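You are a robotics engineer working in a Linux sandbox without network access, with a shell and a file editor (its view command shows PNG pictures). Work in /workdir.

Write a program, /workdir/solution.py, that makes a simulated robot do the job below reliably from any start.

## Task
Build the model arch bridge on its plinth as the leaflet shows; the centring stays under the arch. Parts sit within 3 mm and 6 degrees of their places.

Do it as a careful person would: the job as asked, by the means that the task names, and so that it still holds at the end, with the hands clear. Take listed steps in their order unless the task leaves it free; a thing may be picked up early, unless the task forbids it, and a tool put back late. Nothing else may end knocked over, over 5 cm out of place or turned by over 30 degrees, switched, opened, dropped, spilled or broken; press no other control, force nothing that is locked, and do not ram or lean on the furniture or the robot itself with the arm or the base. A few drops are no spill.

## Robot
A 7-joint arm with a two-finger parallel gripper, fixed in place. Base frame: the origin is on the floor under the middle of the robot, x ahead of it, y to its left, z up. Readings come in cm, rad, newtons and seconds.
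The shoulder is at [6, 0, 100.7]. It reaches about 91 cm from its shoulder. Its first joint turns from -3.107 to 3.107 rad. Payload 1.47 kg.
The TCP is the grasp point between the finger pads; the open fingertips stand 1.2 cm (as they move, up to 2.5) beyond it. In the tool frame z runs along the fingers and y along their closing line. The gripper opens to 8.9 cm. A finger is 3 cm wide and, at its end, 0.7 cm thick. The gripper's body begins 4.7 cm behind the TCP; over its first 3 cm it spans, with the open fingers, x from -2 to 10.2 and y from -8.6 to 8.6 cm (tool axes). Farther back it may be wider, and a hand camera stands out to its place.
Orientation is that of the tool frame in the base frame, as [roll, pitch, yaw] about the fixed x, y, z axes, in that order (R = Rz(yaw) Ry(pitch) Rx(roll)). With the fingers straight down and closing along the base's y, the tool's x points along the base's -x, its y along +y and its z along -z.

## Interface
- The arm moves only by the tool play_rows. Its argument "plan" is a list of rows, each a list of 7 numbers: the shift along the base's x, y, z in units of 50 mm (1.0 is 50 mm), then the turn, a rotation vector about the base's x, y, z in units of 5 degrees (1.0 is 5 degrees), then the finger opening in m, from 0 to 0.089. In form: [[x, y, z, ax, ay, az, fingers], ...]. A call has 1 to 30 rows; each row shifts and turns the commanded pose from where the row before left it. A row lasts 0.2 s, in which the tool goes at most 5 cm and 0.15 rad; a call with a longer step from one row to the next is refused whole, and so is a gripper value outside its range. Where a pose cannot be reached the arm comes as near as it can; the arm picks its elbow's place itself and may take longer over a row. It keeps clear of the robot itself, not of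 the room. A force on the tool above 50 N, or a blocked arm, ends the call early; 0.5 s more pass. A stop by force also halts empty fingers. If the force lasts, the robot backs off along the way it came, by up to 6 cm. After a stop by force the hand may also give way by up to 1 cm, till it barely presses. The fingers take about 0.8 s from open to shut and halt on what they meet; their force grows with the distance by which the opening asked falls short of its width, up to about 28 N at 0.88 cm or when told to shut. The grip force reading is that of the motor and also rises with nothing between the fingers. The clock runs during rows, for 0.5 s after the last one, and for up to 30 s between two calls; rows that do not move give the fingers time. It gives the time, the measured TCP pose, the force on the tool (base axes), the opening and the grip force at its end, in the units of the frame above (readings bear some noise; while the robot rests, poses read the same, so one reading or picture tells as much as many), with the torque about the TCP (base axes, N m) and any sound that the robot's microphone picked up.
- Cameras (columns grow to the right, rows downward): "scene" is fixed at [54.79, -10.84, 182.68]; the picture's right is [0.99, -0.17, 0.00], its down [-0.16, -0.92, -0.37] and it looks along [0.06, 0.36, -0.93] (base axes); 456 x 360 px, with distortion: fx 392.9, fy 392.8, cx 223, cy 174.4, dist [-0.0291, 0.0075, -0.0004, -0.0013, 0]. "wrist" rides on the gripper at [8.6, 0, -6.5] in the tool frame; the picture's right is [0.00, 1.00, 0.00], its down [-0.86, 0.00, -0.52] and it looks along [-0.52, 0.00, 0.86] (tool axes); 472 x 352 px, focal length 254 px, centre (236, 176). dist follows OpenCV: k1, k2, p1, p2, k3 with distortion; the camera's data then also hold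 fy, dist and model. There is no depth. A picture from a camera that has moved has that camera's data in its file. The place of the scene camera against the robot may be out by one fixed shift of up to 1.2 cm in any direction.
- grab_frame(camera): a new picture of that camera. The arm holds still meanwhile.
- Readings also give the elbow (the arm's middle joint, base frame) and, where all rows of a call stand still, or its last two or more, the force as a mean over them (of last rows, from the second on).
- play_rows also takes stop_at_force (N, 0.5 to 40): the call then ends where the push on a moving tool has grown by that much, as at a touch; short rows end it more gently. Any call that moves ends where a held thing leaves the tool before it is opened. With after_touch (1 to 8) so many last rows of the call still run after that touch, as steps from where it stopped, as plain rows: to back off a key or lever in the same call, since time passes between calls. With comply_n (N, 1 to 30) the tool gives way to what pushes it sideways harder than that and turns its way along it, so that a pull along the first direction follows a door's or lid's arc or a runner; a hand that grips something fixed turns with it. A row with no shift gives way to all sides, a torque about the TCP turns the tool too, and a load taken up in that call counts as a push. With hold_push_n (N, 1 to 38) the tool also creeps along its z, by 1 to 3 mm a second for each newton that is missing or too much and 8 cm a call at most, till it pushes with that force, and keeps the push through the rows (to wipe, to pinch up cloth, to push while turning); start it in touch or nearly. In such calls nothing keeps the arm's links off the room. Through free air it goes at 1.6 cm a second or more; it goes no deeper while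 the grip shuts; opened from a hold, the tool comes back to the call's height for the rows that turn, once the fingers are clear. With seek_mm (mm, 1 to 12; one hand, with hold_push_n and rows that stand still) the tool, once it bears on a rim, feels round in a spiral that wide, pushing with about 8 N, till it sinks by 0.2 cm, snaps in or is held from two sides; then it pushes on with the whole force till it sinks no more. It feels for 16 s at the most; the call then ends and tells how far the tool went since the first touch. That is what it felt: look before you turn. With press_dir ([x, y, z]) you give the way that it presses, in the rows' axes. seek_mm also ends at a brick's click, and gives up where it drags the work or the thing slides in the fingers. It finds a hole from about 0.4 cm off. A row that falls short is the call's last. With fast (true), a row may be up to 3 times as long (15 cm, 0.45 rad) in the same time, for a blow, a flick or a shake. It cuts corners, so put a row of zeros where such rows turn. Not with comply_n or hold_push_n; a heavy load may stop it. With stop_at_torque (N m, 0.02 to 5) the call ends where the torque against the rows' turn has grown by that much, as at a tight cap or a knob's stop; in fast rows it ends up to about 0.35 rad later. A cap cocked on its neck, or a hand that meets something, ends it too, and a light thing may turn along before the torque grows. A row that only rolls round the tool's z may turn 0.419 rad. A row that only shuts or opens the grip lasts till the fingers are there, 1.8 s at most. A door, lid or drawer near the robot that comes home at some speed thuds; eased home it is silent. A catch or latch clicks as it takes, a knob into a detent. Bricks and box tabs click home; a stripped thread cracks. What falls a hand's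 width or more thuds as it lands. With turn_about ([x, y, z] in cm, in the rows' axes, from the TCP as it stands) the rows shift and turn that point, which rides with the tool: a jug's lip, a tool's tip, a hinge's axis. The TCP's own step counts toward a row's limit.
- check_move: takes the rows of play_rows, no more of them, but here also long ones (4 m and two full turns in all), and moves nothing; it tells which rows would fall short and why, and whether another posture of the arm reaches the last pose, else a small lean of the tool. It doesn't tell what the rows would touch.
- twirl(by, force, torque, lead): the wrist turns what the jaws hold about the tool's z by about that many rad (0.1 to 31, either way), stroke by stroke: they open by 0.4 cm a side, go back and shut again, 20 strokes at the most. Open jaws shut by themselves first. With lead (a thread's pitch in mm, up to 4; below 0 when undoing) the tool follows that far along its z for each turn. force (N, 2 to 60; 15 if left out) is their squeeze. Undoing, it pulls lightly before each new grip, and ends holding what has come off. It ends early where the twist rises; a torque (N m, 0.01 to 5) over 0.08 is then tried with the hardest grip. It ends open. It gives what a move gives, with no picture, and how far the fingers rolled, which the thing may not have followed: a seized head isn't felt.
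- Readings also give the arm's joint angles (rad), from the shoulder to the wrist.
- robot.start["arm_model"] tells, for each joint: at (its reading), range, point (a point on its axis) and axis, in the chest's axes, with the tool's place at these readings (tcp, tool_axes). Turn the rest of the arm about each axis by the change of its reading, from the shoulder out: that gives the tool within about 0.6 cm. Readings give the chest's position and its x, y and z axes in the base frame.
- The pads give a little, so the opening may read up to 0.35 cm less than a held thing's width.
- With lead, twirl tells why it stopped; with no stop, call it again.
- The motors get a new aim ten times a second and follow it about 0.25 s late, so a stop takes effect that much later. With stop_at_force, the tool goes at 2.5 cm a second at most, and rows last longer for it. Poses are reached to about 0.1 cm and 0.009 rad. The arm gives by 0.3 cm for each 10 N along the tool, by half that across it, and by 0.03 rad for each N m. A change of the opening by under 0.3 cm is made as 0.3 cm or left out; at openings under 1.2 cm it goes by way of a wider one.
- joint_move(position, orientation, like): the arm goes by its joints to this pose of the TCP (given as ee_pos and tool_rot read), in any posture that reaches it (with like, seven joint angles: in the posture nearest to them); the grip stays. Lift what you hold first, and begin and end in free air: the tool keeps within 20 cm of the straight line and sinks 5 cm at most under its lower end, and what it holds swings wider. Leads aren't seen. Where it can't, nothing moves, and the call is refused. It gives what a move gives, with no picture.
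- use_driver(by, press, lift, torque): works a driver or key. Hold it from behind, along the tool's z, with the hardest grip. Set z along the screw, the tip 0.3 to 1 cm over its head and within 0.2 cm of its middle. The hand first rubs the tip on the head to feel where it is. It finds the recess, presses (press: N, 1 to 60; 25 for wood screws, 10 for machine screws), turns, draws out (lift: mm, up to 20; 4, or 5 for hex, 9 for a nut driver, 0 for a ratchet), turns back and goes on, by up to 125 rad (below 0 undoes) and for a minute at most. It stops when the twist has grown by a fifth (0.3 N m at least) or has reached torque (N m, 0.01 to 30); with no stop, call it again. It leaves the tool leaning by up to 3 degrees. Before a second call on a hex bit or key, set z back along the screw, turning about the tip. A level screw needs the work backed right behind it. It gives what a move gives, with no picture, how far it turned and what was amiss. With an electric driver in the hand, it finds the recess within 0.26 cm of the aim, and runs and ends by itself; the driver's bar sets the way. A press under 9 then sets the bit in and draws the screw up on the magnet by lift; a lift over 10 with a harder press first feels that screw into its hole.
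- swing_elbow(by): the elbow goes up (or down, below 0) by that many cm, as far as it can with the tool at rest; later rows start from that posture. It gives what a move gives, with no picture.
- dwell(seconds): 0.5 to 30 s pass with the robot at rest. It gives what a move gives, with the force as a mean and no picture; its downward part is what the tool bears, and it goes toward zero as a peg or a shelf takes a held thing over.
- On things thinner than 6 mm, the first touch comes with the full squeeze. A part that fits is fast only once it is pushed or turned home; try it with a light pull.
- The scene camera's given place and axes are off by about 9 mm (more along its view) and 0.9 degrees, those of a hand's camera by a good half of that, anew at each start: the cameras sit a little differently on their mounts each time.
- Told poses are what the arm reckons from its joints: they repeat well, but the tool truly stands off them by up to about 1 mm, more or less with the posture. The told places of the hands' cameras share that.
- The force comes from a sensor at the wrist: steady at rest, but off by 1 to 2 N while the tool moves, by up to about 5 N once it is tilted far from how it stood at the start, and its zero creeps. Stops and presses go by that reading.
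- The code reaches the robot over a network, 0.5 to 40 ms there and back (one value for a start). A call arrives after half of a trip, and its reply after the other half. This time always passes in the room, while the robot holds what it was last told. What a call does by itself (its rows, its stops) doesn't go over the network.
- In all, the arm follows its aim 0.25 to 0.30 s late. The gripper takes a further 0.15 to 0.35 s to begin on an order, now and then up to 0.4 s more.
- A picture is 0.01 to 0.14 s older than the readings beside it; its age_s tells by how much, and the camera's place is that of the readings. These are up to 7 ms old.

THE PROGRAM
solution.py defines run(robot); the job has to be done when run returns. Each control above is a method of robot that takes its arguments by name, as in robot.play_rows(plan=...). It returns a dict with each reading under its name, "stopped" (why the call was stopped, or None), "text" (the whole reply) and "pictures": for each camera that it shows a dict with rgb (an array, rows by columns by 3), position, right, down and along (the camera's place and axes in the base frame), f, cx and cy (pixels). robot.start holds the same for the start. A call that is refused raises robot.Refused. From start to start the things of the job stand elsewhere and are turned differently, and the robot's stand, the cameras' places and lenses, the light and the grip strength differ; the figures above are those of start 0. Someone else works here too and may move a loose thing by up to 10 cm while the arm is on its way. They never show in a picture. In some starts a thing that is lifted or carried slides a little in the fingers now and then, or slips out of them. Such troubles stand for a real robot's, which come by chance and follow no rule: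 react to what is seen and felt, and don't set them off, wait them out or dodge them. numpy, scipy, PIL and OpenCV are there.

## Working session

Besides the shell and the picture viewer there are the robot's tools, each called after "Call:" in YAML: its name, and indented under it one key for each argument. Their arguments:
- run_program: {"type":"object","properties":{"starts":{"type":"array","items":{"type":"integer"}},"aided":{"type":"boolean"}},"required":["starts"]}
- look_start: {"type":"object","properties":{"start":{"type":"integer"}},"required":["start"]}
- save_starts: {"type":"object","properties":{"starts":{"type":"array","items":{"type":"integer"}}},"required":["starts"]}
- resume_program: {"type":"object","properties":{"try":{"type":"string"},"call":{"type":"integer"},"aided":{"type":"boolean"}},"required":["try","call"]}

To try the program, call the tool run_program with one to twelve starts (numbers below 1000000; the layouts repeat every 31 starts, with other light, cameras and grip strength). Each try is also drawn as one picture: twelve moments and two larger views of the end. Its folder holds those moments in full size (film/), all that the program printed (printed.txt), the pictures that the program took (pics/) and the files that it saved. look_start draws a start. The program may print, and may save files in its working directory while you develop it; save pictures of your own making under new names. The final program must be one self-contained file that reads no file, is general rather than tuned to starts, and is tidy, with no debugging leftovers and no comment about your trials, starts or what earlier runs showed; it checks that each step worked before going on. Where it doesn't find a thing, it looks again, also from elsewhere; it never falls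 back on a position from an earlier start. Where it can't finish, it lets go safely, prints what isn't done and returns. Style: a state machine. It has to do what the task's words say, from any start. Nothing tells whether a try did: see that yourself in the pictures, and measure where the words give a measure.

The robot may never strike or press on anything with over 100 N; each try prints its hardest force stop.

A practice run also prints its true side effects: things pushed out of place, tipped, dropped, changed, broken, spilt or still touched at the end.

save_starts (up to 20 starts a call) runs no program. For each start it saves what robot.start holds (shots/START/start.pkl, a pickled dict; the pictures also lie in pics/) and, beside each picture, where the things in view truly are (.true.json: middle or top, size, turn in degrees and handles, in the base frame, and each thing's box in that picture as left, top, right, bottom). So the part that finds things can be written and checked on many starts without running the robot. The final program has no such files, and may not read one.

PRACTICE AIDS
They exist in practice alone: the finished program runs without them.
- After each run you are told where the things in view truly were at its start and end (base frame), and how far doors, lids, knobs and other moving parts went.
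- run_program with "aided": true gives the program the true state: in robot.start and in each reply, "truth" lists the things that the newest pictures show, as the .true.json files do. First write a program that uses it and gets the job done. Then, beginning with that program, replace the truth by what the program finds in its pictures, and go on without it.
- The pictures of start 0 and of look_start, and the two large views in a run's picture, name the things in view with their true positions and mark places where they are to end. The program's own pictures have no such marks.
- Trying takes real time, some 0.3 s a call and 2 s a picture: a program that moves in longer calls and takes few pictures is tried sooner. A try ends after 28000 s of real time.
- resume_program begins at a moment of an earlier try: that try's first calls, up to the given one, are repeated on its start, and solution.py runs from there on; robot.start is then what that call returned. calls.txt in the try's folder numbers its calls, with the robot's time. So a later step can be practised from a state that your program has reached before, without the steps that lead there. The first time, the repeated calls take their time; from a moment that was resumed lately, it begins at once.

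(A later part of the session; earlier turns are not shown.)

```bash
cd /workdir && cat src/h_arm.py src/g_room.py
```

```text
# ---------------------------------------------------------------- moving the arm

SQUEEZE = 1.3                 # the fingers are told to shut this much further than a part is wide
BERTH = 1.5                   # the gap that is kept to things on the way, where there is room


class Trouble(Exception):
    """A step has not worked."""


class NoWay(Trouble):
    """The arm can't get somewhere."""


class Arm:
    """The robot's controls, with the commanded pose kept in `aim`."""

    def __init__(self, robot):
        self.robot, self.kinematics, self.mount = robot, Kinematics(robot.start), Mount()
        self.reading, self.opening = robot.start, OPEN
        self.aim = self.measured
        self.held = self.last_picture = None

    @property
    def measured(self):
        return pose(self.reading["ee_pos"], Rotation.from_euler("xyz", self.reading["tool_rot"]).as_matrix())

    @property
    def joints(self):
        return np.array(self.reading["joint angles"], float)

    @property
    def width(self):
        return self.reading["grip_width"]

    @property
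    def gripping(self):
        return self.width > self.opening + SQUEEZE / 3

    @property
    def force(self):
        return np.array(self.reading["ft_force"], float)

    @property
    def moment(self):
        return np.array(self.reading["moment"], float)

    def note(self, reply, aim):
        """Takes in a reply; true if the move has come to its aim."""
        self.reading = reply
        miss = difference(self.measured, aim)
        arrived = not reply["stopped"] and norm(miss[:3]) < 0.35 and norm(miss[3:]) < 0.03
        self.aim = aim if arrived else self.measured
        if not arrived: log("  not arrived", reply["stopped"], miss)
        return arrived

    def slide(self, goal, speed=8.0, touch=None):
        """Goes straight to the pose at that many cm a second, or till the push has grown by `touch` N."""
        step = difference(self.aim, goal)
        count = int(min(max(norm(step[:3]) / (0.2 * speed), norm(step[3:]) / 0.1), 29)) + 1
        row = [float(v) for v in np.r_[step[:3] / 5, step[3:] / (5 * DEG)] / count] + [self.opening / 100]
        guard = {} if touch is None else {"stop_at_force": touch}
        return self.note(self.robot.play_rows(plan=[row] * count, **guard), goal)

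    def set_fingers(self, *openings):
        """Goes through the openings, the last of which is kept."""
        self.opening = float(min(openings[-1], OPEN))
        plan = [[0.0] * 6 + [float(min(opening, OPEN)) / 100] for opening in openings]
        self.note(self.robot.play_rows(plan=plan + plan[-1:]), self.aim)

    def rest(self):
        self.note(self.robot.dwell(seconds=0.5), self.aim)

    def check_hold(self):
        if not self.gripping:
            raise Trouble(f"the {self.held.shape.name} has slipped out")

    def picture(self):
        self.rest()
        self.last_picture = self.robot.grab_frame(camera="wrist")["pictures"]["wrist"]
        view = View(self.last_picture, self.width, self.mount)
        log("picture", view)
        return view

    def room(self, postures, thing):
        """For each posture, the room between the thing and the arm with what it holds."""
        tools, solids = self.kinematics.forward(postures)[0], hand_solids(self.width, self.held)
        if thing.shape is BRINK:
            return thing.distance(tools[:, :3] @ np.r_[self.held.middle, 1])
        return np.minimum(clearance(tools, solids, [thing]), arm_clearance(self.kinematics, postures, [thing]))

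    def path_is_free(self, first, last, obstacles, wanted):
        """Whether the path by the joints keeps that far from all things, or near its ends as far as they do."""
        part = np.linspace(0, 1, int(np.abs(last - first).max() / 0.025) + 4)
        postures = first + part[:, None] * (last - first)
        tools = self.kinematics.forward(postures)[0]
        places = tools[:, :3, 3]
        line = unit(places[-1] - places[0])
        nearest = places[0] + np.clip((places - places[0]) @ line, 0, norm(places[-1] - places[0]))[:, None] * line
        if norm(places - nearest).max() > 16 or places[:, 2].min() < places[[0, -1], 2].min() - 3.5:
            return False
        gone = np.r_[0, np.cumsum(norm(np.diff(places, axis=0)) + 10 * norm(np.diff(tools[:, :3, 0], axis=0)))]
        growth = 0.15 * np.maximum(np.array([gone, gone[-1] - gone]) - 3, 0) - 0.1
        rooms = (self.room(postures, thing) for thing in obstacles)
        return all(np.all(room >= np.minimum(np.min(room[[0, -1], None] + growth, axis=0), wanted)) for room in rooms)

    def stops(self, last, obstacles, wanted):
        """The present posture, the last one, and free ones in between: higher up, and nearer to the robot."""
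        postures, ends = [self.joints, last], self.kinematics.forward([self.joints, last])[0][:, :3, 3]
        for part in np.linspace(0, 1, 7):
            near, place = self.joints + part * (last - self.joints), ends[0] + part * (ends[1] - ends[0])
            places = [place + rise * Z + inwards * (self.kinematics.shoulder - place) * (X + Y)
                      for rise in (0, 3, 6, 10, 14, 19, 25, 32) for inwards in (0, 0.1, 0.2, 0.32)]
            tools = poses(places, [self.kinematics.forward(near)[0][0, :3, :3]] * len(places))
            angles, strains = self.kinematics.best(tools, near, 2.0)
            postures += list(angles[strains < np.inf])
        postures = np.array(postures)
        for thing in obstacles:
            room, apart = self.room(postures, thing), norm(postures[:, None] - postures[:2])
            postures = postures[room >= np.minimum(np.min(room[:2] + apart, axis=1) - 0.1, wanted)]
        return postures

    def route(self, last, obstacles, wanted):
        """The postures that lead on a free way to the last one, or None; each leg is only checked once it is needed."""
        if self.path_is_free(self.joints, last, obstacles, wanted):
            return [last]
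        stops = self.stops(last, obstacles, wanted)
        places = self.kinematics.forward(stops)[0][:, :3, 3]
        lengths = (norm(stops[:, None] - stops) + norm(places[:, None] - places) / 20) ** 2 + 0.3

        @functools.lru_cache(maxsize=None)
        def free(a, b):
            return self.path_is_free(stops[a], stops[b], obstacles, wanted)

        for _ in range(80):
            before, way = dijkstra(lengths, indices=0, return_predecessors=True)[1], [1]
            while way[0] > 0:
                way.insert(0, before[way[0]])
            if way[0] < 0:
                break
            blocked = [leg for leg in zip(way, way[1:]) if not free(*leg)]
            if not blocked:
                short = [0]
                while short[-1] != 1:
                    short.append(next(stop for stop in way[::-1] if free(short[-1], stop)))
                return list(stops[short[1:]])
            lengths[tuple(np.transpose(blocked))] = np.inf
        return None

    def withdraw(self, obstacles, height):
        """Rises straight by the freest way till the hand and what it holds are above that height."""
        solids = hand_solids(self.width, self.held)
        rise = height - min(apply(self.aim, solid.corners)[:, 2].min() for solid, _ in solids)
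        if rise < 0.3:
            return
        inwards, back = unit((self.kinematics.shoulder - self.aim[:3, 3]) * [1, 1, 0]), -self.aim[:3, 2]
        ways = np.array([Z + a * back + b * inwards for b in (0, 0.3, 0.8) for a in (0, 1, 4)])
        shifts = rise * ways / ways[:, 2:]
        ends = poses(self.aim[:3, 3] + shifts, np.tile(self.aim[:3, :3], (len(shifts), 1, 1)))
        room = np.array([np.sum(clearance([shifted(self.aim, part * shift) for part in np.linspace(0.1, 1, 10)],
                                          solids, obstacles, 0.5)) for shift in shifts])
        cost = self.kinematics.best(ends)[1] / 20 + norm(shifts) / (20 * rise) - room
        if cost.min() == np.inf or not self.slide(ends[np.argmin(cost)], speed=2.5, touch=8):
            raise Trouble("the hand can't be drawn clear")

    def travel(self, goal, obstacles, like=None, shunned=()):
        """Goes by the joints to the pose, ending in a posture like the one given.

        The way leads round the obstacles and, if it can, round the shunned things, of which the first matters most.
        """
        near, pull = (self.joints, 0.08) if like is None else (like, 3.0)
        postures, strain = self.kinematics.best(goal, near, pull)
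        if strain[0] == np.inf:
            raise NoWay("a pose is out of reach")
        wishes = [(shunned, BERTH), (shunned, 0.7)] + [(shunned[:1], 0.7)] * (len(shunned) > 1) + [((), 0.5)]
        for things, wanted in wishes:
            route = self.route(postures[0], [*obstacles, *things], wanted)
            log("  route", len(route or []), len(things), wanted)
            if route:
                for angles in route:
                    self.swing(angles)
                return
        raise NoWay("no free way for the arm")

    def carry(self, goal, obstacles, like):
        """Takes the held part up, across and down to the pose.

        It goes over the desk, and so high that, should it slip, it falls clear of the fingers and isn't dragged along.
        """
        solids, corners = hand_solids(self.width, self.held), apply(self.held.at, self.held.shape.corners)
        tips = [(x, 0, fingertip(self.width)) for x in (-1.5, 1.5)]
        depth = max(apply(tool, corners)[:, 2].max() - apply(tool, tips)[:, 2].min() for tool in (self.aim, goal))
        floors = [Thing(thing.shape, shifted(thing.at, (min(depth, 5.0) - BERTH) * Z))
                  for thing in obstacles if thing.shape in (DESK_TOP, BOARD, PLINTH)]
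        brink = [Thing(BRINK, thing.at) for thing in obstacles if thing.shape is BOARD]

        def over(tool):
            tools = np.array([shifted(tool, rise * Z) for rise in np.arange(0, 6.1, 0.5)])
            room = clearance(tools, solids, obstacles)
            free = (room > min(room[0], BERTH) - 0.1) & (self.kinematics.best(tools)[1] < np.inf)
            return tools[np.argmin(np.r_[free[1:], False] & (clearance(tools, solids, floors) < BERTH))]

        first, last = over(self.aim), over(goal)
        log("  carry", depth, first[2, 3] - self.aim[2, 3], last[2, 3] - goal[2, 3])
        if first[2, 3] > self.aim[2, 3]:
            self.slide(first, speed=4)
            self.check_hold()
        self.travel(last, obstacles, like, brink + floors)
        if last[2, 3] > goal[2, 3] and not self.slide(goal, speed=2.5, touch=6):
            raise Trouble(f"the {self.held.shape.name} can't be let down")

    def swing(self, angles, halvings=3):
        """One move by the joints; where it is refused, the same path is gone in halves."""
        stop = self.kinematics.forward(angles)[0][0]
        try:
            reply = self.robot.joint_move(
                position=[float(v) for v in stop[:3, 3]], like=[float(v) for v in angles],
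                orientation=[float(v) for v in Rotation.from_matrix(stop[:3, :3]).as_euler("xyz")])
        except self.robot.Refused as refusal:
            log("  refused", halvings, self.joints, angles)
            if not halvings:
                raise NoWay(f"the arm refused a move ({refusal})")
            self.swing((self.joints + angles) / 2, halvings - 1)
            return self.swing(angles, halvings - 1)
        if not self.note(reply, stop) and reply["stopped"]:
            raise Trouble(f"the arm was stopped ({reply['stopped']})")

    def look(self, target, distance, yaw, tilt, obstacles):
        """A picture of the target from the free viewpoint that comes nearest to the wish."""
        wishes = np.array([(a, b, c, d) for a in np.arange(-180, 180, 20) * DEG for b in np.arange(-45, 46, 15) * DEG
                           for c in (-0.35, 0, 0.35) for d in (1, 1.2, 1.5) if -35 * DEG < tilt + b < 65 * DEG])
        axes = about_z(yaw + wishes[:, 0]) @ about_y(-tilt - wishes[:, 1]) @ hand_turn(0)
        rays = np.einsum("nij,nj->ni", axes @ CAMERA[:3, :3], unit(np.outer(wishes[:, 2], X) - 0.1 * Y + Z))
        eyes = target - distance * wishes[:, 3:] * rays
        tools = poses(eyes - axes @ CAMERA[:3, 3], axes)
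        postures, strain = self.kinematics.best(tools, self.joints)
        wish = hand_turn(yaw, tilt) @ CAMERA[:3, :3] @ unit(Z - 0.1 * Y)
        cost = (3 * norm(rays - wish) + 0.4 * np.abs(wishes[:, 0]) + np.abs(wishes[:, 2]) + 2 * wishes[:, 3]
                + 0.5 * strain + 0.05 * np.abs(postures - self.joints).max(1))
        cost[clearance(tools, hand_solids(self.width, self.held), obstacles) < 2.5] = np.inf
        cost[arm_clearance(self.kinematics, postures, obstacles) < 2.5] = np.inf
        for thing in obstacles:
            if thing.distance(target) > 1:
                cost += 2 * thing.hides(target, eyes)
        for k in np.argsort(cost)[:6]:
            if cost[k] < np.inf:
                try:
                    self.travel(tools[k], obstacles)
                    return self.picture()
                except NoWay:
                    continue
        raise NoWay("no viewpoint can be reached")


# ---------------------------------------------------------------- keeping clear

OPEN = 8.9
BODY = [Solid([(x * a, y * b, z) for a, b, z in ((2.3, 5.0, -4.6), (3.7, 4.9, -15)) for x in (-1, 1) for y in (-1, 1)]),
        Solid([(x, y, z) for x, z in ((9.5, -6.3), (7.2, -7.5), (8.4, -9.8), (10.8, -8.6)) for y in (-1.3, 1.3)]),
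        Solid([(x, y, z) for x, z in ((7.6, -8.3), (3.2, -11.0), (3.6, -12.3), (8.3, -9.4)) for y in (-0.6, 0.6)]),
        box((-5.7, -3.0), (-2, 2), (-11.7, -8.0)),
        box((-3.7, 3.7), (-5.0, 5.0), (-18, -15))]


def hand_solids(opening, held=None):
    """The hand's solids in the tool frame, each with the gap to keep; `held` is a Thing posed in that frame."""
    fingers = finger_solids(opening)
    solids = [(s, 0.0 if i % 4 < 3 else 0.2) for i, s in enumerate(fingers)] + [(s, 0.3) for s in BODY]
    if held is not None:
        solids += [(Solid(apply(held.at, s.corners)), 0.0) for s in held.shape.solids]
    return solids


def clearance(tools, solids, obstacles, enough=3.0):
    """For each tool pose, the least room between the tool's solids and the obstacles, up to `enough`."""
    tools = np.reshape(tools, (-1, 4, 4))
    room = np.full(len(tools), enough, float)
    middles, radii = np.array([s.middle for s, _ in solids]), np.array([s.radius + gap for s, gap in solids])
    for thing in obstacles:
        local = inverse(thing.at) @ tools
        axes, places = local[:, :3, :3], local[:, :3, 3]
        centres = middles @ axes.transpose(0, 2, 1) + places[:, None]
        for fixed in thing.shape.solids:
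            near = fixed.distance(centres) - radii < room[:, None]
            for k in np.flatnonzero(near.any(0)):
                (solid, gap), rows = solids[k], np.flatnonzero(near[:, k] & (room > -0.5))
                ours = solid.corners @ axes[rows].transpose(0, 2, 1) + places[rows, None]
                theirs = (fixed.corners - places[rows, None]) @ axes[rows]
                apart = np.maximum(((ours @ fixed.normals.T).min(1) + fixed.offsets).max(1),
                                   ((theirs @ solid.normals.T).min(1) + solid.offsets).max(1))
                room[rows] = np.minimum(room[rows], apart - gap)
    return room


def arm_clearance(kinematics, postures, obstacles):
    """For each posture, the least room between the obstacles and the links from the elbow to the flange."""
    tools, elbows, wrists = kinematics.forward(postures)
    axis = [tools[:, :3, 3] - back * tools[:, :3, 2] for back in (20, 25)]
    centres = np.stack([elbows + part * (wrists - elbows) for part in (0, 0.3, 0.55, 0.8, 1)] + axis, 1)
    radii = np.array([7.5, 7.5, 7.5, 7.5, 7.0, 4.6, 5.0])
    return np.min([(thing.distance(centres) - radii).min(1) for thing in obstacles], axis=0, initial=99.0)
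```

```bash
cd /workdir && cat src/j_bench.py
```

```text
# ---------------------------------------------------------------- keeping track of the parts

# Wished-for views: the place looked at (x, y), the distance, the camera's side and its tilt (degrees).
PLINTH_VIEWS = [(0, 0, 29, -10, 0), (0, 0, 29, -60, 30), (0, 0, 29, -90, -15), (0, 0, 29, -170, -10),
                (0, 0, 29, 120, 40)]
SIDE_VIEWS = [(-29, 0, 36, -170, 0), (29, 0, 34, -160, 0), (29, 0, 38, -90, 0), (29, 0, 36, -20, 15),
              (-29, 0, 34, -20, 5), (-29, 0, 38, -90, 0)]
EVERYWHERE = ((-48, 48), (-21, 28))
# How a part may have slid between the pads: across the fingers, along them, and the angle.
SLIDES = [(0, 0, 0), (0, 0.6, 0), (0, 1.2, 0), (0.6, 0, 0), (-0.6, 0, 0), (0.5, 0.5, 0), (-0.5, 0.5, 0),
          (0, 0.3, 0.15), (0, 0.3, -0.15), (0, 0.3, 0.3), (0, 0.3, -0.3)]
FAR_SLIDES = [(0.3, 0.9, 0), (0.5, 1.4, 0), (-0.5, 1.4, 0), (0, 1.8, 0)]
SLIDING = (0.3, 0.3, 1e-4, 1e-5, 1e-5, 0.02)
LEAFLET_GIVES = 4.0           # how far a falling part may push the leaflet back
PIER_SET_IN = 0.3             # a pier is set down this far short of the end of the pocket, and then slid there


class Bench:
    """Where the site and the parts are."""

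    def __init__(self, arm):
        self.arm, self.site, self.plinth = arm, np.eye(4), Thing(PLINTH, np.eye(4))
        self.parts, self.lost, self.newest = [], [], None
        self.plinth_astray, self.leaflet = False, LEAFLET

    def on_site(self, *shapes):
        return [Thing(shape, self.site) for shape in shapes]

    def fixtures(self):
        return self.on_site(BOARD, DESK_TOP, self.leaflet) + [self.plinth]

    def missing(self):
        counts = {shape: count - sum(part.shape is shape for part in self.parts) for shape, count in KIT.items()}
        return {shape: count for shape, count in counts.items() if count}

    def obstacles(self, but=None):
        unseen = self.on_site(UNSEEN) if sum(self.missing().values()) > (self.arm.held is not None) else []
        return self.fixtures() + self.on_site(DESK_THINGS) + unseen + [part for part in self.parts if part is not but]

    def part_in(self, slot):
        """The part that sits well in the slot, if any; more is asked of the one that has just been set."""
        for part in self.parts:
            limits = (0.22, 4 * DEG) if part is self.newest else (0.29, 5.5 * DEG)
            if part.shape is slot.shape and np.all(np.less(slot.miss(self.plinth, part), limits)):
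                return part
        return None

    def built(self):
        return [part for part in map(self.part_in, SLOTS) if part]

    def fitted(self, slot, target):
        """The pose to let a part down to, given the parts that are there."""
        along, middle = self.plinth.at[:3, 0], self.plinth.at[:3, 3]
        if slot.shape is PIER:
            return shifted(target, -PIER_SET_IN * target[:3, 0])
        piers = [part for part in self.built() if part.shape is PIER]
        if slot.shape is ROADWAY:
            left, right = (apply(pier.at, (PEG_X - PIER_X, 0, PIER_TOP)) for pier in piers)
            way = unit(right - left) * np.sign(target[:3, 0] @ along)
            return pose((left + right) / 2, turn(np.cross(target[:3, 0], way)) @ target[:3, :3])
        between = np.mean([pier.at[:3, 3] for pier in piers], axis=0) - middle
        outwards = np.sign((target[:3, 3] - middle) @ along) * (slot.shape is STONE)
        return shifted(target, (between @ along + 0.04 * outwards) * along)

    def look(self, x, y, distance, yaw, tilt, z=1.0, obstacles=None):
        """A picture of a place of the site frame, with the camera on the side `yaw` (degrees) if it can be."""
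        heading = np.arctan2(self.site[1, 0], self.site[0, 0])
        return self.arm.look(apply(self.site, (x, y, z)), distance, heading + yaw * DEG, tilt * DEG,
                             obstacles or self.obstacles())

    def find_site(self, scene_picture, side):
        """Finds the plinth, and from its looks how the hand camera sits; gives the pictures taken."""
        shoulder, mount, plinth = self.arm.kinematics.shoulder, self.arm.mount, self.plinth
        self.site, score = guess_site([scene_picture], shoulder)
        if score < 0.15:
            raise Trouble("the scene camera doesn't show the board")
        views = [self.look(0, -2, 46, side, 0, obstacles=self.on_site(UNSURE))]
        plinth.at = guess_site([self.arm.last_picture], shoulder)[0]
        fit([plinth], views, reaches=(10, 7, 5, 3, 2), spread=(2, 2, 2, 0.01, 0.01, 0.1))
        log("overview", agreement(plinth, views))
        if agreement(plinth, views)[0] < 0.6:
            raise Trouble("the hand camera doesn't show the plinth")
        self.site = plinth.at
        views += [self.look(*wish) for wish in PLINTH_VIEWS]
        ray, results = unit(self.site[:3, 3] - views[0].camera[:3, 3]), []
        for depth in (0, -1.2, 1.2, -2.4, 2.4, -3.6, 3.6):
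            plinth.at, mount.correction = shifted(self.site, depth * ray), np.eye(4)
            for view in views:
                view.slack = np.zeros(6)
            fit([plinth], views, reaches=(12, 9, 6, 4, 3, 2, 1.5), slack=ARM_NOISE, calibrate=True)
            results.append((agreement(plinth, views)[0], plinth.at, mount.correction, [view.slack for view in views]))
        score, plinth.at, mount.correction, slacks = max(results, key=lambda result: result[0])
        self.site = plinth.at
        log("site", [round(r[0], 2) for r in results], self.site[:3, 3], difference(np.eye(4), mount.correction))
        if score < 0.65:
            raise Trouble("the pictures of the plinth don't agree")
        for view, slack in zip(views, slacks):
            view.slack = slack
        return views

    def showing(self, part, views, share=0.4):
        others = [other for other in self.parts if other is not part] + self.on_site(LEAFLET)
        return [view for view in views if view.shows(apply(part.at, part.shape.core), others).mean() > share]

    def refit(self, part, views, spread=(0.3, 0.06)):
        """The part as the views show it, and how well they do (None if they show too little of it).

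        A part in its slot counts as shifted only where the views clearly say so.
        """
        views, rivals = self.showing(part, views), []
        others = [other for other in self.parts if other is not part] + self.on_site(LEAFLET) + [self.plinth]
        if not views:
            return part, None
        inertia = 0.0 if part not in self.built() else 0.06 if part is self.newest else 0.2
        for bonus, reaches, spread in ((inertia, (2, 1.5), (0.03, 0.006)), (0.0, (6, 4, 2.5, 1.5), spread)):
            seen = Thing(part.shape, part.at)
            fit([seen], views, others, reaches=reaches, spread=spread)
            score, marks = agreement(seen, views, others)
            if marks <= 25:
                break
            rivals.append((score + bonus, seen, score))
        return max(rivals, key=lambda rival: rival[0], default=(0, part, None))[1:]

    def forget(self, part):
        self.parts.remove(part)
        self.lost.append(part)

    def update(self, views, least=LIKELY):
        """Measures the parts that the views show, and forgets those that aren't where they were."""
        for part in list(self.parts):
            seen, score = self.refit(part, views)
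            if score is not None: log("  refit", part.shape.name, score, difference(part.at, seen.at))
            if score is not None and score < least:
                self.forget(part)
            elif score is not None and len(self.showing(part, views)) > 1:
                part.at = seen.at

    def find_missing(self, views, region, seed):
        """Searches the views for the missing parts; each find has to hold its own in a second, closer search."""
        fixtures = self.on_site(BOARD, DESK_TOP) + [self.plinth, Thing(LEAFLET, self.site @ pose(LEAFLET_GIVES * Y))]

        def search(count, region, hints, seed):
            return find_parts(shape, count, views, self.site, fixtures, self.parts, region, hints, seed)

        for shape, count in self.missing().items():
            hints = [part.at for part in self.lost if part.shape is shape]
            hints += [self.plinth.at @ slot.ways[0] for slot in SLOTS if slot.shape is shape]
            for part in search(count, region, hints, seed):
                x, y, _ = apply(inverse(self.site), part.middle)
                self.parts += search(1, ((x - 2, x + 2.1), (y - 2, y + 2.1)), [part.at], seed + 1)
                log("found", self.parts[-1])
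        if not self.missing():
            self.lost = []

    def follow_plinth(self, views):
        """Measures the plinth, which slides easily and takes the parts on it along."""
        score, marks = agreement(self.plinth, views, self.parts)
        if marks < 100:
            return
        rivals = [(max(score + 0.05, 0.5), self.plinth.at)]
        for start in [self.plinth.at] + (guess_plinth(self.plinth.at, views) if score < 0.4 else []):
            seen = Thing(PLINTH, start)
            fit([seen], views, self.parts, reaches=(8, 5, 3, 2, 1.5), spread=SLIDING)
            rivals.append((agreement(seen, views, self.parts)[0], seen.at))
        at = max(rivals, key=lambda rival: rival[0])[1]
        log("  plinth", marks, [r[0] for r in rivals], difference(np.eye(4), inverse(self.site) @ at))
        for part in [part for part in self.parts if self.on_plinth(part)]:
            part.at = at @ inverse(self.plinth.at) @ part.at
        self.plinth.at = at

    def on_plinth(self, part):
        return self.plinth.distance(np.r_[part.middle[:2], self.plinth.at[2, 3]]) < 0.5

    def steady(self, view, slack=ARM_NOISE):
        """Corrects the view's pose by what it shows of the plinth and of the parts on it."""
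        held, built = self.arm.held, self.built()
        landmarks = [Thing(thing.shape, thing.at) for thing in [self.plinth] + built]
        others = [part for part in self.parts if part not in built]
        others += [Thing(held.shape, view.hand @ held.at)] if held else []
        fit(landmarks, [view], others, reaches=(4, 2.5, 1.5), spread=FIXED, slack=slack)
        scores, marks = np.transpose([agreement(thing, [view], landmarks + others) for thing in landmarks])
        log("  steady", view.slack, scores @ marks / (marks.sum() + 1e-9), marks.sum(), scores.round(2))
        self.plinth_astray |= marks.sum() > 60 and scores @ marks < 0.45 * marks.sum()

    def review(self, views):
        """Measures all that the views show."""
        self.follow_plinth(views)
        for view in views:
            self.steady(view)
        self.update(views)

    def measure_held(self, view, turning=None):
        """Finds how the held part sits in the fingers.

        It has most likely stayed put; else it has slid and turned between the pads, or been `turning` as they shut.
        """
        held, hand, others = self.arm.held, view.hand, self.parts + [self.plinth]

        def tried(start, spread, bonus=0.0):
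            """The rank, the agreement and the pose of a fit; one that rests on few marks ranks lower."""
            part = Thing(held.shape, hand @ start)
            fit([part], [view], others, reaches=(8, 5, 3, 2, 1.5), spread=spread, axes=hand[:3, :3])
            score, marks = agreement(part, [view], others)
            return score * marks / (marks + 8) + bonus, score, inverse(hand) @ part.at

        def slid(start, slides):
            centre = apply(start, held.shape.middle) * Z
            return [tried(pose(centre + (x, 0, z), about_y(angle)) @ pose(-centre) @ start,
                          (0.4, 0.1, 0.4, 0.01, 0.08, 0.01), -0.2 * abs(angle)) for x, z, angle in slides]

        rivals = [tried(held.at, (0.1, 0.1, 0.1, 0.01, 0.02, 0.01), 0.05)]
        sinkings = [(-drop * hand[2, 0], -drop * hand[2, 2], 0) for drop in np.arange(0.6, 3.1, 0.4)]
        if turning is not None:
            rivals += [tried(nudged(held.at, part * difference(held.at, turning)), (0.4, 0.1))
                       for part in np.linspace(0, 1, 7)] + slid(turning, SLIDES + FAR_SLIDES + sinkings)
        elif rivals[0][1] < 0.88:
            rivals += slid(held.at, SLIDES + sinkings)
        _, score, at = max(rivals, key=lambda rival: rival[0])
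        log("  held", [round(r[1], 2) for r in rivals], difference(held.at, at))
        if score < 0.45:
            raise Trouble(f"the {held.shape.name} isn't seen in the fingers")
        held.at = at
```

```bash
cd /workdir && cat src/k_plan.py src/i_grips.py
```

```text
# ---------------------------------------------------------------- choosing what to do next

REGRIP = 2.0                  # the cost of setting a part down once more
TOPPLE = 50 * DEG             # a roadway that lies on its side is let go at this slant, and settles on its base
NO_WAY = 40.0                 # the cost of a spot from which no way on is known


class Taking:
    """For each grip on a part: the cost of taking it so, the opening, and the tool's pose in the part's frame.

    Where the arm can't bring the fingers square to the part they come `askew`, and turn it as they shut.
    """

    def __init__(self, kinematics, part, obstacles):
        self.part, self.grips = part, grips_for(part.shape)
        self.costs, self.openings = access(kinematics, part.shape, part.at, self.grips, obstacles)
        self.tools, self.askew = self.grips.tools.copy(), self.costs.min() == np.inf
        for angle in np.array([7, -7, 14, -14, 20, -20, 30, -30, 40, -40]) * DEG if self.askew else ():
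            pivots, swivel = apply(part.at, self.grips.contacts), about_z(angle)
            at = poses(pivots + (part.at[:3, 3] - pivots) @ swivel.T, [swivel @ part.at[:3, :3]] * len(pivots))
            costs = access(kinematics, part.shape, at, self.grips, obstacles)[0] + 6 * abs(angle)
            tools = at @ self.grips.tools
            rows = np.flatnonzero((costs < self.costs) & (np.abs(tools[:, 2, 1]) < 0.3))
            for back in (0, 2, STAND_OFF):
                rows = rows[clearance(tools[rows] @ pose(-back * Z), hand_solids(OPEN), obstacles + [part]) > 0.2]
            self.costs[rows], self.openings[rows], self.tools[rows] = costs[rows], OPEN, inverse(part.at) @ tools[rows]


class Move:
    """Taking a part by one of its grips to a slot, or (with no slot) to a free spot on the board."""

    def __init__(self, taking, k, target, slot=None):
        self.part, self.askew, self.target, self.slot = taking.part, taking.askew, target, slot
        self.grip, self.tool, self.opening = taking.grips[[k]], taking.tools[k], taking.openings[k]
        self.catches, self.bias = 0, np.zeros(3)


def varied(shape, grips, costs, wide):
    """The rows of the cheapest grips of each kind; if `wide`, also of a deep, a middling and a shallow one."""
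    rows = leaders(-costs, grips.kinds, 2)
    if wide:
        merits = -grips.costs - 0.3 * norm(grips.contacts - shape.balance)
        rows = np.union1d(rows, leaders(merits, 20 * grips.kinds + np.round(2 * grips.costs), 1))
    return rows[costs[rows] < np.inf]


def room_for(shape, spots, obstacles):
    """How far the shape at each spot lies from all but the board and the desk."""
    things = [thing for thing in obstacles if thing.shape not in (BOARD, DESK_TOP)]
    return clearance(spots, [(solid, 0.0) for solid in shape.solids], things, 3.5)


class Planner:
    """Chooses the parts, their grips and where they go."""

    def __init__(self, bench):
        self.bench, self.kinematics = bench, bench.arm.kinematics
        self.failed = []          # tool poses at which taking a part has failed
        self.visited = []         # poses at which a part has been set aside

    def taking(self, part):
        """The ways to take the part; those like one that has failed there cost more."""
        taking = Taking(self.kinematics, part, self.bench.obstacles(but=part))
        for tool in self.failed:
            apart = part.at @ taking.tools - tool
            taking.costs += 1.5 * (norm(apart[:, :3, :3]).max(1) < 0.3) * (norm(apart[:, :3, 3]) < 3)
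        return taking

    def leaving(self, slot, obstacles=None):
        """Each grip's cost for leaving a part in the slot (by default, when its turn has come), and the part's pose."""
        plinth = self.bench.plinth.at
        earlier = [Thing(other.shape, plinth @ other.ways[0]) for other in SLOTS if other.step < slot.step]
        obstacles, targets = obstacles or self.bench.fixtures() + earlier, plinth @ np.array(slot.ways)
        costs = np.array([access(self.kinematics, slot.shape, at, grips_for(slot.shape), obstacles)[0]
                          for at in targets])
        return costs.min(0), targets[costs.argmin(0)]

    def free_spots(self, shape, grips, obstacles):
        """Poses in which the shape can lie free, at a few places to which these grips can bring it, and their costs.

        The places lie on the board, or else on the desk at its ends.
        """
        site, rests = self.bench.site, shape.resting_turns(18 * DEG)
        places = np.array([(x, y, DESK * (abs(x) > BOARD_X[1])) for x in range(-44, 45, 2) for y in range(-13, 8, 2)])
        if shape is ROADWAY:
            rests = np.concatenate([rests, turn(np.outer((-1, 1), TOPPLE * X))])
        turns = (about_z(np.arange(12) * 30 * DEG)[:, None] @ rests).reshape(-1, 3, 3)
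        place, turns = np.repeat(np.arange(len(places)), len(turns)), np.tile(turns, (len(places), 1, 1))
        origins = places[place] - turns @ shape.middle
        origins[:, 2] = places[place, 2] - np.min(turns[:, 2] @ shape.corners.T, axis=1)
        spots, on_desk = site @ poses(origins, turns), places[place, 2] < 0
        x, y, _ = (shape.corners @ turns.transpose(0, 2, 1) + origins[:, None]).T
        rims = np.min([(BOARD_X[1] - np.abs(x)) * (1 - 2 * on_desk), y - BOARD_Y[0], BOARD_Y[1] - y], axis=(0, 1))
        room = np.minimum(room_for(shape, spots, obstacles), rims + 0.5)
        worth = room.reshape(len(places), -1).max(1) + room.reshape(len(places), -1).mean(1) + 2 * places[:, 2]
        worth -= 0.24 * np.abs(norm(apply(site, places) - self.kinematics.shoulder) - 55)
        rows = np.flatnonzero(room > 1)
        usable = np.unique(place[rows[self.at_spots(shape, spots[rows], grips, obstacles, 0.04).min(1) < np.inf]])
        chosen = usable[leaders(worth[usable], np.round(places[usable, :2] / 9) @ [100, 1], 1)[:5]]
        keep = np.isin(place, chosen) & (room > 1)
        return spots[keep], (0.3 * (3.5 - room) + 0.5 * (turns[:, 2, 2] < 0.9) + on_desk)[keep]

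    def leaning_spots(self, shape, obstacles):
        """Poses in which the shape stands on the desk and leans on an end of the board, and a cost for each.

        There a part that has been laid down by its top and bottom can be taken by its front and back.
        """
        spots = []
        for x, y, side, way_up in itertools.product(BOARD_X, np.arange(-10, 6, 3), (-1, 1), (-1, 1)):
            normal, slope = unit(Z + np.sign(x) * X), unit(Z - np.sign(x) * X)
            axes = np.c_[side * way_up * np.cross(normal, slope), side * normal, way_up * slope]
            at = pose((x, y, 0) + HALF * normal, axes)
            spots.append(shifted(at, (DESK - apply(at, shape.corners)[:, 2].min()) / slope[2] * slope))
        spots = self.bench.site @ np.array(spots)
        room = room_for(shape, spots, obstacles)
        return spots[room > 1], 0.3 * (3.5 - room[room > 1]) + 3

    def at_spots(self, shape, spots, grips, obstacles, least):
        """The cost of each grip (columns) at each spot (rows)."""
        count = len(grips.costs)
        at, rows = np.repeat(spots, count, 0), np.tile(np.arange(count), len(spots))
        return access(self.kinematics, shape, at, grips[rows], obstacles, least)[0].reshape(len(spots), count)

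    def best_spot(self, part, grips, costs):
        """The free spot from which the part can best go on to its slot, and which of the grips takes it there."""
        shape, obstacles = part.shape, self.bench.obstacles(but=part)
        if costs.min() == np.inf:
            return None, None
        cheapest = leaders(-costs, grips.kinds, 1)[:3]
        spots, stays = self.free_spots(shape, grips[cheapest[costs[cheapest] < np.inf]], obstacles)
        if shape is CENTRING:
            spots, stays = map(np.concatenate, zip((spots, stays), self.leaning_spots(shape, obstacles)))
        if not len(spots):
            return None, None
        slots = [slot for slot in SLOTS if slot.shape is shape]
        slots = [slot for slot in slots if not self.bench.part_in(slot)] or slots
        leaving = np.min([self.leaving(slot)[0] for slot in slots if slot.step == slots[0].step], axis=0)
        every, extra = grips_for(shape), stays + norm(spots[:, :3, 3] - part.middle) / 80
        for used in self.visited + [part.at]:
            extra += 4 * (norm((spots - used)[:, :3, :3]).max(1) < 0.2) * (norm((spots - used)[:, :3, 3]) < 3)
        for wide in (False, True):
            firsts = varied(shape, grips, costs, wide)
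            lasts = varied(shape, every, np.minimum(leaving, NO_WAY + every.costs) if wide else leaving, wide)
            down = self.at_spots(shape, spots, grips[firsts], obstacles, 0.04)
            up = self.at_spots(shape, spots, every[lasts], obstacles, 0.15)
            onward, table = np.min(up + leaving[lasts], axis=1, initial=NO_WAY), np.hstack([up, down])
            if shape is ROADWAY:
                onward[within(spots[:, 2, 2], np.cos([TOPPLE + 0.1, TOPPLE - 0.1]))] = 4 * REGRIP
            for _ in range(2):
                by_grip = np.min(table + (stays + onward)[:, None], axis=0)
                onward = np.minimum(onward, np.min(table + by_grip, axis=1) + REGRIP)
            totals = down + costs[firsts] + (extra + onward)[:, None]
            best, k = np.unravel_index(np.argmin(totals), totals.shape)
            log("best spot", totals[best, k], onward[best], len(spots), table.shape[1])
            if totals[best, k] < NO_WAY:
                break
        return (spots[best], firsts[k]) if totals[best, k] < np.inf else (None, None)

    def to_a_spot(self, taking):
        spot, k = self.best_spot(taking.part, taking.grips, taking.costs)
        return None if spot is None else Move(taking, k, spot)

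    def aside(self, parts):
        """A move that takes the first of the parts that can be taken out of the way."""
        for part in parts:
            move = self.to_a_spot(self.taking(part))
            if move:
                return move
        raise Trouble("no part can be reached")

    def next_move(self):
        """The next move, or None when the bridge stands."""
        bench = self.bench
        empty = [slot for slot in SLOTS if not bench.part_in(slot)]
        if not empty:
            return None
        step, shape = empty[0].step, empty[0].shape
        early = [bench.part_in(slot) for slot in SLOTS if slot.step > step and slot not in empty]
        loose = [part for part in bench.parts if part not in bench.built()]
        astray = [part for part in loose if bench.on_plinth(part)]
        in_the_way = sorted(early + astray, key=lambda part: -part.middle[2])
        if early or any(part.shape is not shape for part in astray):
            return self.aside(in_the_way)
        slots = [slot for slot in empty if slot.shape is shape]
        parts = in_the_way[:1] or [part for part in loose if part.shape is shape]
        takings, leavings = [self.taking(part) for part in parts], [self.leaving(slot)[0] for slot in slots]
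        table = np.array([[min(np.min(taking.costs + leaving), 8 + taking.costs.min(), 30) for leaving in leavings]
                          for taking in takings]) + [0 if slot.step == step else 100 for slot in slots]
        log("table", [slot.name for slot in slots], table.tolist())
        for i, j in sorted(zip(*linear_sum_assignment(table)), key=lambda pair: table[pair]):
            if slots[j].step == step:
                taking, (costs, targets) = takings[i], self.leaving(slots[j], bench.obstacles(but=parts[i]))
                k = np.argmin(taking.costs + costs)
                if not taking.askew and taking.costs[k] + costs[k] < 12 + taking.costs.min():
                    return Move(taking, k, targets[k], slots[j])
                move = self.to_a_spot(taking) if costs.min() < np.inf else None
                if move:
                    return move
        return self.aside(self.hindering(parts, [slot for slot in slots if slot.step == step], loose))

    def hindering(self, parts, slots, loose):
        """The loose parts that keep the hand from the parts or from their slots, the nearest first."""
        bench = self.bench
        others = [part for part in loose if part not in parts]
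        fixed = [thing for thing in bench.obstacles() if thing not in loose]
        places = [part.middle for part in parts if self.taking(part).costs.min() == np.inf
                  and Taking(self.kinematics, part, fixed).costs.min() < np.inf]
        places += [apply(bench.plinth.at @ slot.ways[0], slot.shape.middle) for slot in slots
                   if self.leaving(slot, fixed + others)[0].min() == np.inf]
        return sorted(others, key=lambda part: part.distance(np.array(places)).min())[:3] if places else []


# ---------------------------------------------------------------- choosing grips

SPARES = (1.8, 1.0)           # how much wider than a part the fingers open
STAND_OFF = 5.0               # the way in and out along the fingers
PAD = np.array([(x, 0, -z) for x in np.arange(-1.25, 1.3, 0.5) for z in np.arange(0.25, 3.3, 0.5)])


class Grips:
    """Ways to hold a part: tool poses in its frame, with the width gripped, the middle of the contact and a cost."""

    def __init__(self, tools, widths, contacts, kinds, costs):
        self.tools, self.widths, self.contacts, self.kinds, self.costs = tools, widths, contacts, kinds, costs

    def columns(self):
        return self.tools, self.widths, self.contacts, self.kinds, self.costs

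    def __getitem__(self, rows):
        return Grips(*(column[rows] for column in self.columns()))


def grips_across(shape, closing, width, through, penalty, least_area=3.2):
    """The grips that close along an axis, on faces `width` apart and evenly about the point `through`."""
    side = unit(np.cross(closing, Z if abs(closing[2]) < 0.9 else Y))
    angles = np.arange(36) * 10 * DEG
    axes = turn(np.outer(angles, closing)) @ np.array([side, closing, np.cross(side, closing)]).T
    step, reach = (0.35, 2.8) if shape.radius < 4 else (0.6, 6.6)
    offsets = np.array([(x, 0, z) for x in np.arange(-reach, reach + 0.1, step) for z in np.arange(-reach, 3.1, step)])
    kinds = np.repeat(np.arange(len(axes)), len(offsets))
    tips = (through + offsets @ axes.transpose(0, 2, 1)).reshape(-1, 3)
    pads = tips[:, None] + PAD @ axes[kinds].transpose(0, 2, 1)
    bearing = np.min([np.clip(0.5 - shape.distance(pads + way * (width / 2 - 0.2) * closing) / 0.4, 0, 1)
                      for way in (-1, 1)], axis=0)
    areas, centres = 0.25 * bearing.sum(1), bearing @ PAD / (bearing.sum(1)[:, None] + 1e-9)
    rows = np.flatnonzero((areas > least_area) & (np.abs(centres[:, 0]) < 0.7) & (centres[:, 2] < -0.6))
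    axes, tips, kinds = axes[kinds[rows]], tips[rows], kinds[rows]
    tools = poses(tips - fingertip(width) * axes[:, :, 2], axes)
    contacts = tips + np.einsum("nij,nj->ni", axes, centres[rows])
    costs = penalty + 2.5 * np.maximum(1 - areas[rows] / 7, 0) + 0.3 * np.abs(centres[rows, 0])
    both = Grips(np.concatenate([tools, tools @ pose(rotation=about_z(np.pi))]), np.full(2 * len(rows), width),
                 np.tile(contacts, (2, 1)), np.r_[kinds, kinds + 36], np.tile(costs, 2))
    room = np.min([clearance(both.tools @ pose(-back * Z), hand_solids(width + SPARES[1]), [Thing(shape, np.eye(4))])
                   for back in (-0.3, 2, 4)], axis=0)
    return both[room > 0.15]


@functools.lru_cache(maxsize=None)
def grips_for(shape):
    """All grips on a shape; those across its front and back come cheapest."""
    pairs = [(Y, 2 * HALF, shape.middle, 0.0)]
    size = np.ptp(shape.corners, axis=0)
    if shape is PIER:
        column = shape.solids[0]
        pairs += [(X, np.ptp(column.corners[:, 0]), column.middle + 2 * Z, 0.2), (X, size[0], 1.4 * Z, 1.0),
                  (X, size[0], 1.4 * Z, 7.0, 1.0)]
    else:
        pairs.append((Z, size[2], shape.middle, 0.5, 1.0 if shape is ROADWAY else 3.2))
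    if shape in (STONE, KEYSTONE):
        pairs.append((X, size[0], shape.middle, 2.0, 1.5))
    sets = [grips_across(shape, *pair) for pair in pairs]
    for k, grips in enumerate(sets):
        grips.kinds += 100 * k
    grips = Grips(*map(np.concatenate, zip(*(grips.columns() for grips in sets))))
    if shape is ROADWAY:
        grips.costs += 3.0 * ~shows_a_hole(grips.tools)
    elif shape in (STONE, KEYSTONE):
        grips.costs += 0.6 * ~shows_two_faces(shape.solids[0], grips.tools)
    return grips


def shows_two_faces(solid, tools):
    """Whether the hand camera sees two faces of the solid in these grips, and so can tell how it is turned."""
    eyes = (tools @ CAMERA)[:, :3, 3]
    return np.sum(eyes @ solid.normals.T + solid.offsets > 0.12 * norm(eyes - solid.middle)[:, None], axis=1) > 1


def shows_a_hole(tools):
    """Whether the hand camera looks steeply down on one of the roadway's holes in these grips."""
    cameras = tools @ CAMERA
    rays = unit(np.array([[-PEG_X, 0, 0.7], [PEG_X, 0, 0.7]]) - cameras[:, None, :3, 3])
    return np.any((np.sum(rays * cameras[:, None, :3, 2], 2) > np.cos(27 * DEG)) & (rays[..., 2] < -0.8), axis=1)


def access(kinematics, shape, at, grips, obstacles, least=0.15):
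    """The cost (inf if it can't be done) of taking or leaving a part at a pose by each grip, and the opening for it.

    The shut hand goes straight up and down, the open one along its fingers.  `at` may be one pose for each grip.
    """
    tools = at @ grips.tools
    levers = np.einsum("...ij,...j->...i", at[..., :2, :3], grips.contacts - shape.balance)
    tilts = np.arccos(np.clip(-tools[:, 2, 2], -1, 1))
    costs = np.where(tilts < 82 * DEG, tilts ** 2 + shape.volume * norm(levers) / 700, np.inf) + grips.costs / 2
    openings = grips.widths.copy()

    def room_along(rows, opening, steps):
        room = np.ones(len(rows))
        for step in steps:
            left = room > least
            room[left] = np.minimum(room[left], clearance(step(tools[rows[left]]), hand_solids(opening), obstacles, 1))
        return np.where(room > least, 4 * np.maximum(0.65 - room, 0) ** 2 + 0.3 * (1 - room), np.inf)

    rising = [functools.partial(shifted, shift=rise * Z) for rise in (0, 1, 3)]
    backing = [lambda t, back=back: t @ pose(-back * Z) for back in (0, 1.5, 3, STAND_OFF)]
    for width in np.unique(grips.widths):
        rows = np.flatnonzero((grips.widths == width) & (costs < np.inf))
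        costs[rows] += room_along(rows, width, rising)
        rows = rows[costs[rows] < np.inf]
        options = [room_along(rows, width + spare, backing) + 0.8 * k for k, spare in enumerate(SPARES)]
        costs[rows] += np.min(options, axis=0)
        openings[rows] += np.take(SPARES, np.argmin(options, axis=0))
    for step in (rising[0], rising[-1], backing[-1]):
        rows = np.flatnonzero(costs < np.inf)
        postures, strains = kinematics.best(step(tools[rows]))
        costs[rows] += np.where(arm_clearance(kinematics, postures, obstacles) > 0.8, strains / 5, np.inf)
    return costs, openings
```

```bash
cd /workdir && ls runs | tail -15 && ls runs/023_start500005 && cat runs/023_start500005/printed.txt && grep -n -E "TROUBLE|MOVE|plinth |not arrived" runs/023_start500005/log.txt | cut -c1-230 | head -80
```

```text
022_start500022
022_start500023
022_start500024
023_start500005
023_start500011
023_start500013
023_start500017
023_start500019
023_start500021
023_start500025
023_start500026
023_start500027
023_start500028
023_start500029
023_start500030
calls.txt
film
film.png
log.txt
pics
printed.txt
rec.pkl
solution.py
put_aside: no free way for the arm
put_aside: no free way for the arm
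put_aside: no free way for the arm
put_aside: no free way for the arm
put_aside: no free way for the arm
The bridge stands.
59:MOVE pier mid[-22.52   4.26   5.33] rpy[ -0.2  -0.2 120.8] err[ 0.12  0.03 -0.  ] -> right pier kind 54 open 6.2 | z[ 0.    0.01 -1.  ] x[-0.5  0.9  0. ] tcp[-22.8   4.8   9.5] | z[ 0.  0. -1.] x[1. 0. 0.] tcp[10.6  0.  10.6]
101:  plinth 427.000 [0.73, 0.93] [ 0.01  -0.118 -0.    -0.     0.    -0.006]
112:MOVE pier mid[28.62 19.84  0.74] rpy[ 89.8   0.4 167.6] err[ 0.23 -0.07  0.02] -> pier mid[-24.    5.    2.2] rpy[90. -0. 90.] err[-20.19  27.79  -4.33] kind 241 open 8.9 | ASKEW z[-0.01  0.65 -0.76] x[-0.   0.8  0.6] tcp[27.7
134:TROUBLE no free way for the arm
144:TROUBLE no free way for the arm
154:TROUBLE no free way for the arm
164:TROUBLE no free way for the arm
174:TROUBLE no free way for the arm
188:  plinth 252.000 [0.97, 0.93] [ 0.01  -0.118 -0.    -0.     0.    -0.006]
198:MOVE pier mid[24.14 -1.09  2.25] rpy[  89.9   -0.  -150. ] err[ 0.13 -0.14  0.05] -> left pier kind 146 open 5.1 | z[ 0.09 -0.15 -0.99] x[-0.5  0.9 -0.2] tcp[21.6  0.4  4.5] | z[ 0.01  0.98 -0.17] x[0.  0.2 1. ] tcp[-11.5  -2.
251:  plinth 327.000 [0.5, 0.76, 0.9, 0.9, 0.62, 0.9, 0.9] [-1.198  0.018  0.     0.    -0.    -0.014]
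277:MOVE pier mid[-10.26   0.12   6.51] rpy[ -0.3  -0.1 179.3] err[ 0.13  0.01 -0.01] -> left pier kind 54 open 6.2 | z[-0.    0.01 -1.  ] x[-1.  0.  0.] tcp[-10.9   0.1  10.7] | z[ 0.  0. -1.] x[-1.  0. -0.] tcp[-11.8   0.2  10.6
319:  plinth 364.000 [0.57, 0.93] [-1.211  0.132  0.     0.    -0.    -0.021]
330:MOVE centring mid[-26.35  -4.55   3.16] rpy[  0.1  -0.1 -10.7] err[ 0.08  0.03 -0.07] -> centring kind 54 open 6.2 | z[ 0.  0. -1.] x[ 1.  -0.2  0. ] tcp[-26.4  -4.6   4.9] | z[ 0.  0. -1.] x[ 1. -0.  0.] tcp[-1.2  0.1  6.1]
371:  plinth 404.000 [0.53, 0.84] [-1.238 -0.001  0.     0.    -0.    -0.021]
382:MOVE arch stone mid[-28.56 -16.18   1.28] rpy[  -0.7   -0.6 -111.2] err[-0.03  0.09 -0.13] -> right lower stone kind 15 open 6.2 | z[-0.19 -0.47 -0.86] x[ 0.3  0.8 -0.5] tcp[-27.9 -14.6   3.4] | z[-0.31  0.01 -0.95] x[-1.   0.
413:  plinth 326.000 [0.9, 0.86] [-1.238 -0.001  0.     0.    -0.    -0.021]
425:MOVE arch stone mid[ 35.19 -10.67   0.94] rpy[-20.3  19.8 -49.8] err[ 0.02 -0.13  0.05] -> arch stone mid[-24.     5.     1.37] rpy[0. 0. 0.] err[11.91 17.19 -0.06] kind 221 open 6.1 | z[-0.09  0.36 -0.93] x[0.8 0.6 0.2] tcp[ 
458:MOVE arch stone mid[-23.94   4.93   1.45] rpy[ 0.6 -0.6  0.5] err[0.1  0.   0.02] -> left lower stone kind 15 open 6.2 | z[ 0.51  0.01 -0.86] x[-0.9 -0.  -0.5] tcp[-25.4   4.9   3.3] | z[ 0.31 -0.01 -0.95] x[ 1.  -0.   0.3] tc
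491:  plinth 293.000 [0.88, 0.87] [-1.238 -0.001  0.     0.    -0.    -0.021]
504:MOVE arch stone mid[-20.16 -15.48   1.36] rpy[  0.5  -0.6 174.8] err[ 0.09  0.03 -0.05] -> right upper stone kind 18 open 6.2 | z[-0.01 -0.01 -1.  ] x[ 1.  -0.1 -0. ] tcp[-20.5 -15.4   3. ] | z[-0.41  0.01 -0.91] x[ 0.9 -0.  -
536:  plinth 317.000 [0.88, 0.85] [-1.238 -0.001  0.     0.    -0.    -0.021]
549:MOVE arch stone mid[ 18.07 -10.05   1.34] rpy[  -0.3   -0.1 -127.6] err[-0.   -0.06 -0.06] -> left upper stone kind 18 open 6.2 | z[-0.  0. -1.] x[ 0.6  0.8 -0. ] tcp[ 17.9 -10.3   3. ] | z[ 0.41 -0.01 -0.91] x[-0.9  0.  -0.4]
583:  plinth 276.000 [0.87, 0.85] [-1.238 -0.001  0.     0.    -0.    -0.021]
596:MOVE keystone mid[37.12  0.29  0.32] rpy[  0.1  78.3 -13. ] err[ 0.05 -0.17  0.02] -> keystone mid[ 20.   -11.     1.86] rpy[ -0.  78. -90.] err[-20.02   4.01   1.57] kind 7 open 6.2 | z[ 0.51 -0.12 -0.85] x[-0.8  0.2 -0.5] tc
620:  plinth 177.000 [0.86, 0.93] [-1.206  0.093  0.     0.    -0.    -0.019]
629:MOVE keystone mid[ 20.02 -10.88   1.8 ] rpy[ -1.2  77.9 -91.3] err[ 0.08 -0.12  0.  ] -> keystone kind 16 open 6.2 | z[ 0.    0.85 -0.53] x[0.  0.5 0.8] tcp[ 20.  -13.3   2.9] | z[-0.34  0.01 -0.94] x[ 0.9 -0.  -0.3] tcp[-0.6 
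667:  plinth 303.000 [0.8, 0.82] [-1.186  0.038  0.     0.    -0.    -0.02 ]
679:MOVE roadway mid[ -0.   -13.1    0.92] rpy[   0.2   -0.2 -179. ] err[ 0.09 -0.09  0.02] -> roadway kind 54 open 6.2 | z[-0. -0. -1.] x[-1. -0.  0.] tcp[ -3.6 -13.2   2.7] | z[ 0.  0. -1.] x[ 1. -0.  0.] tcp[ 2.4 -0.  13.7]
713:  plinth 294.000 [0.82, 0.82] [-1.186  0.038  0.     0.    -0.    -0.02 ]
726:  plinth 446.000 [0.94, 0.89] [-1.186  0.038  0.     0.    -0.    -0.02 ]
```

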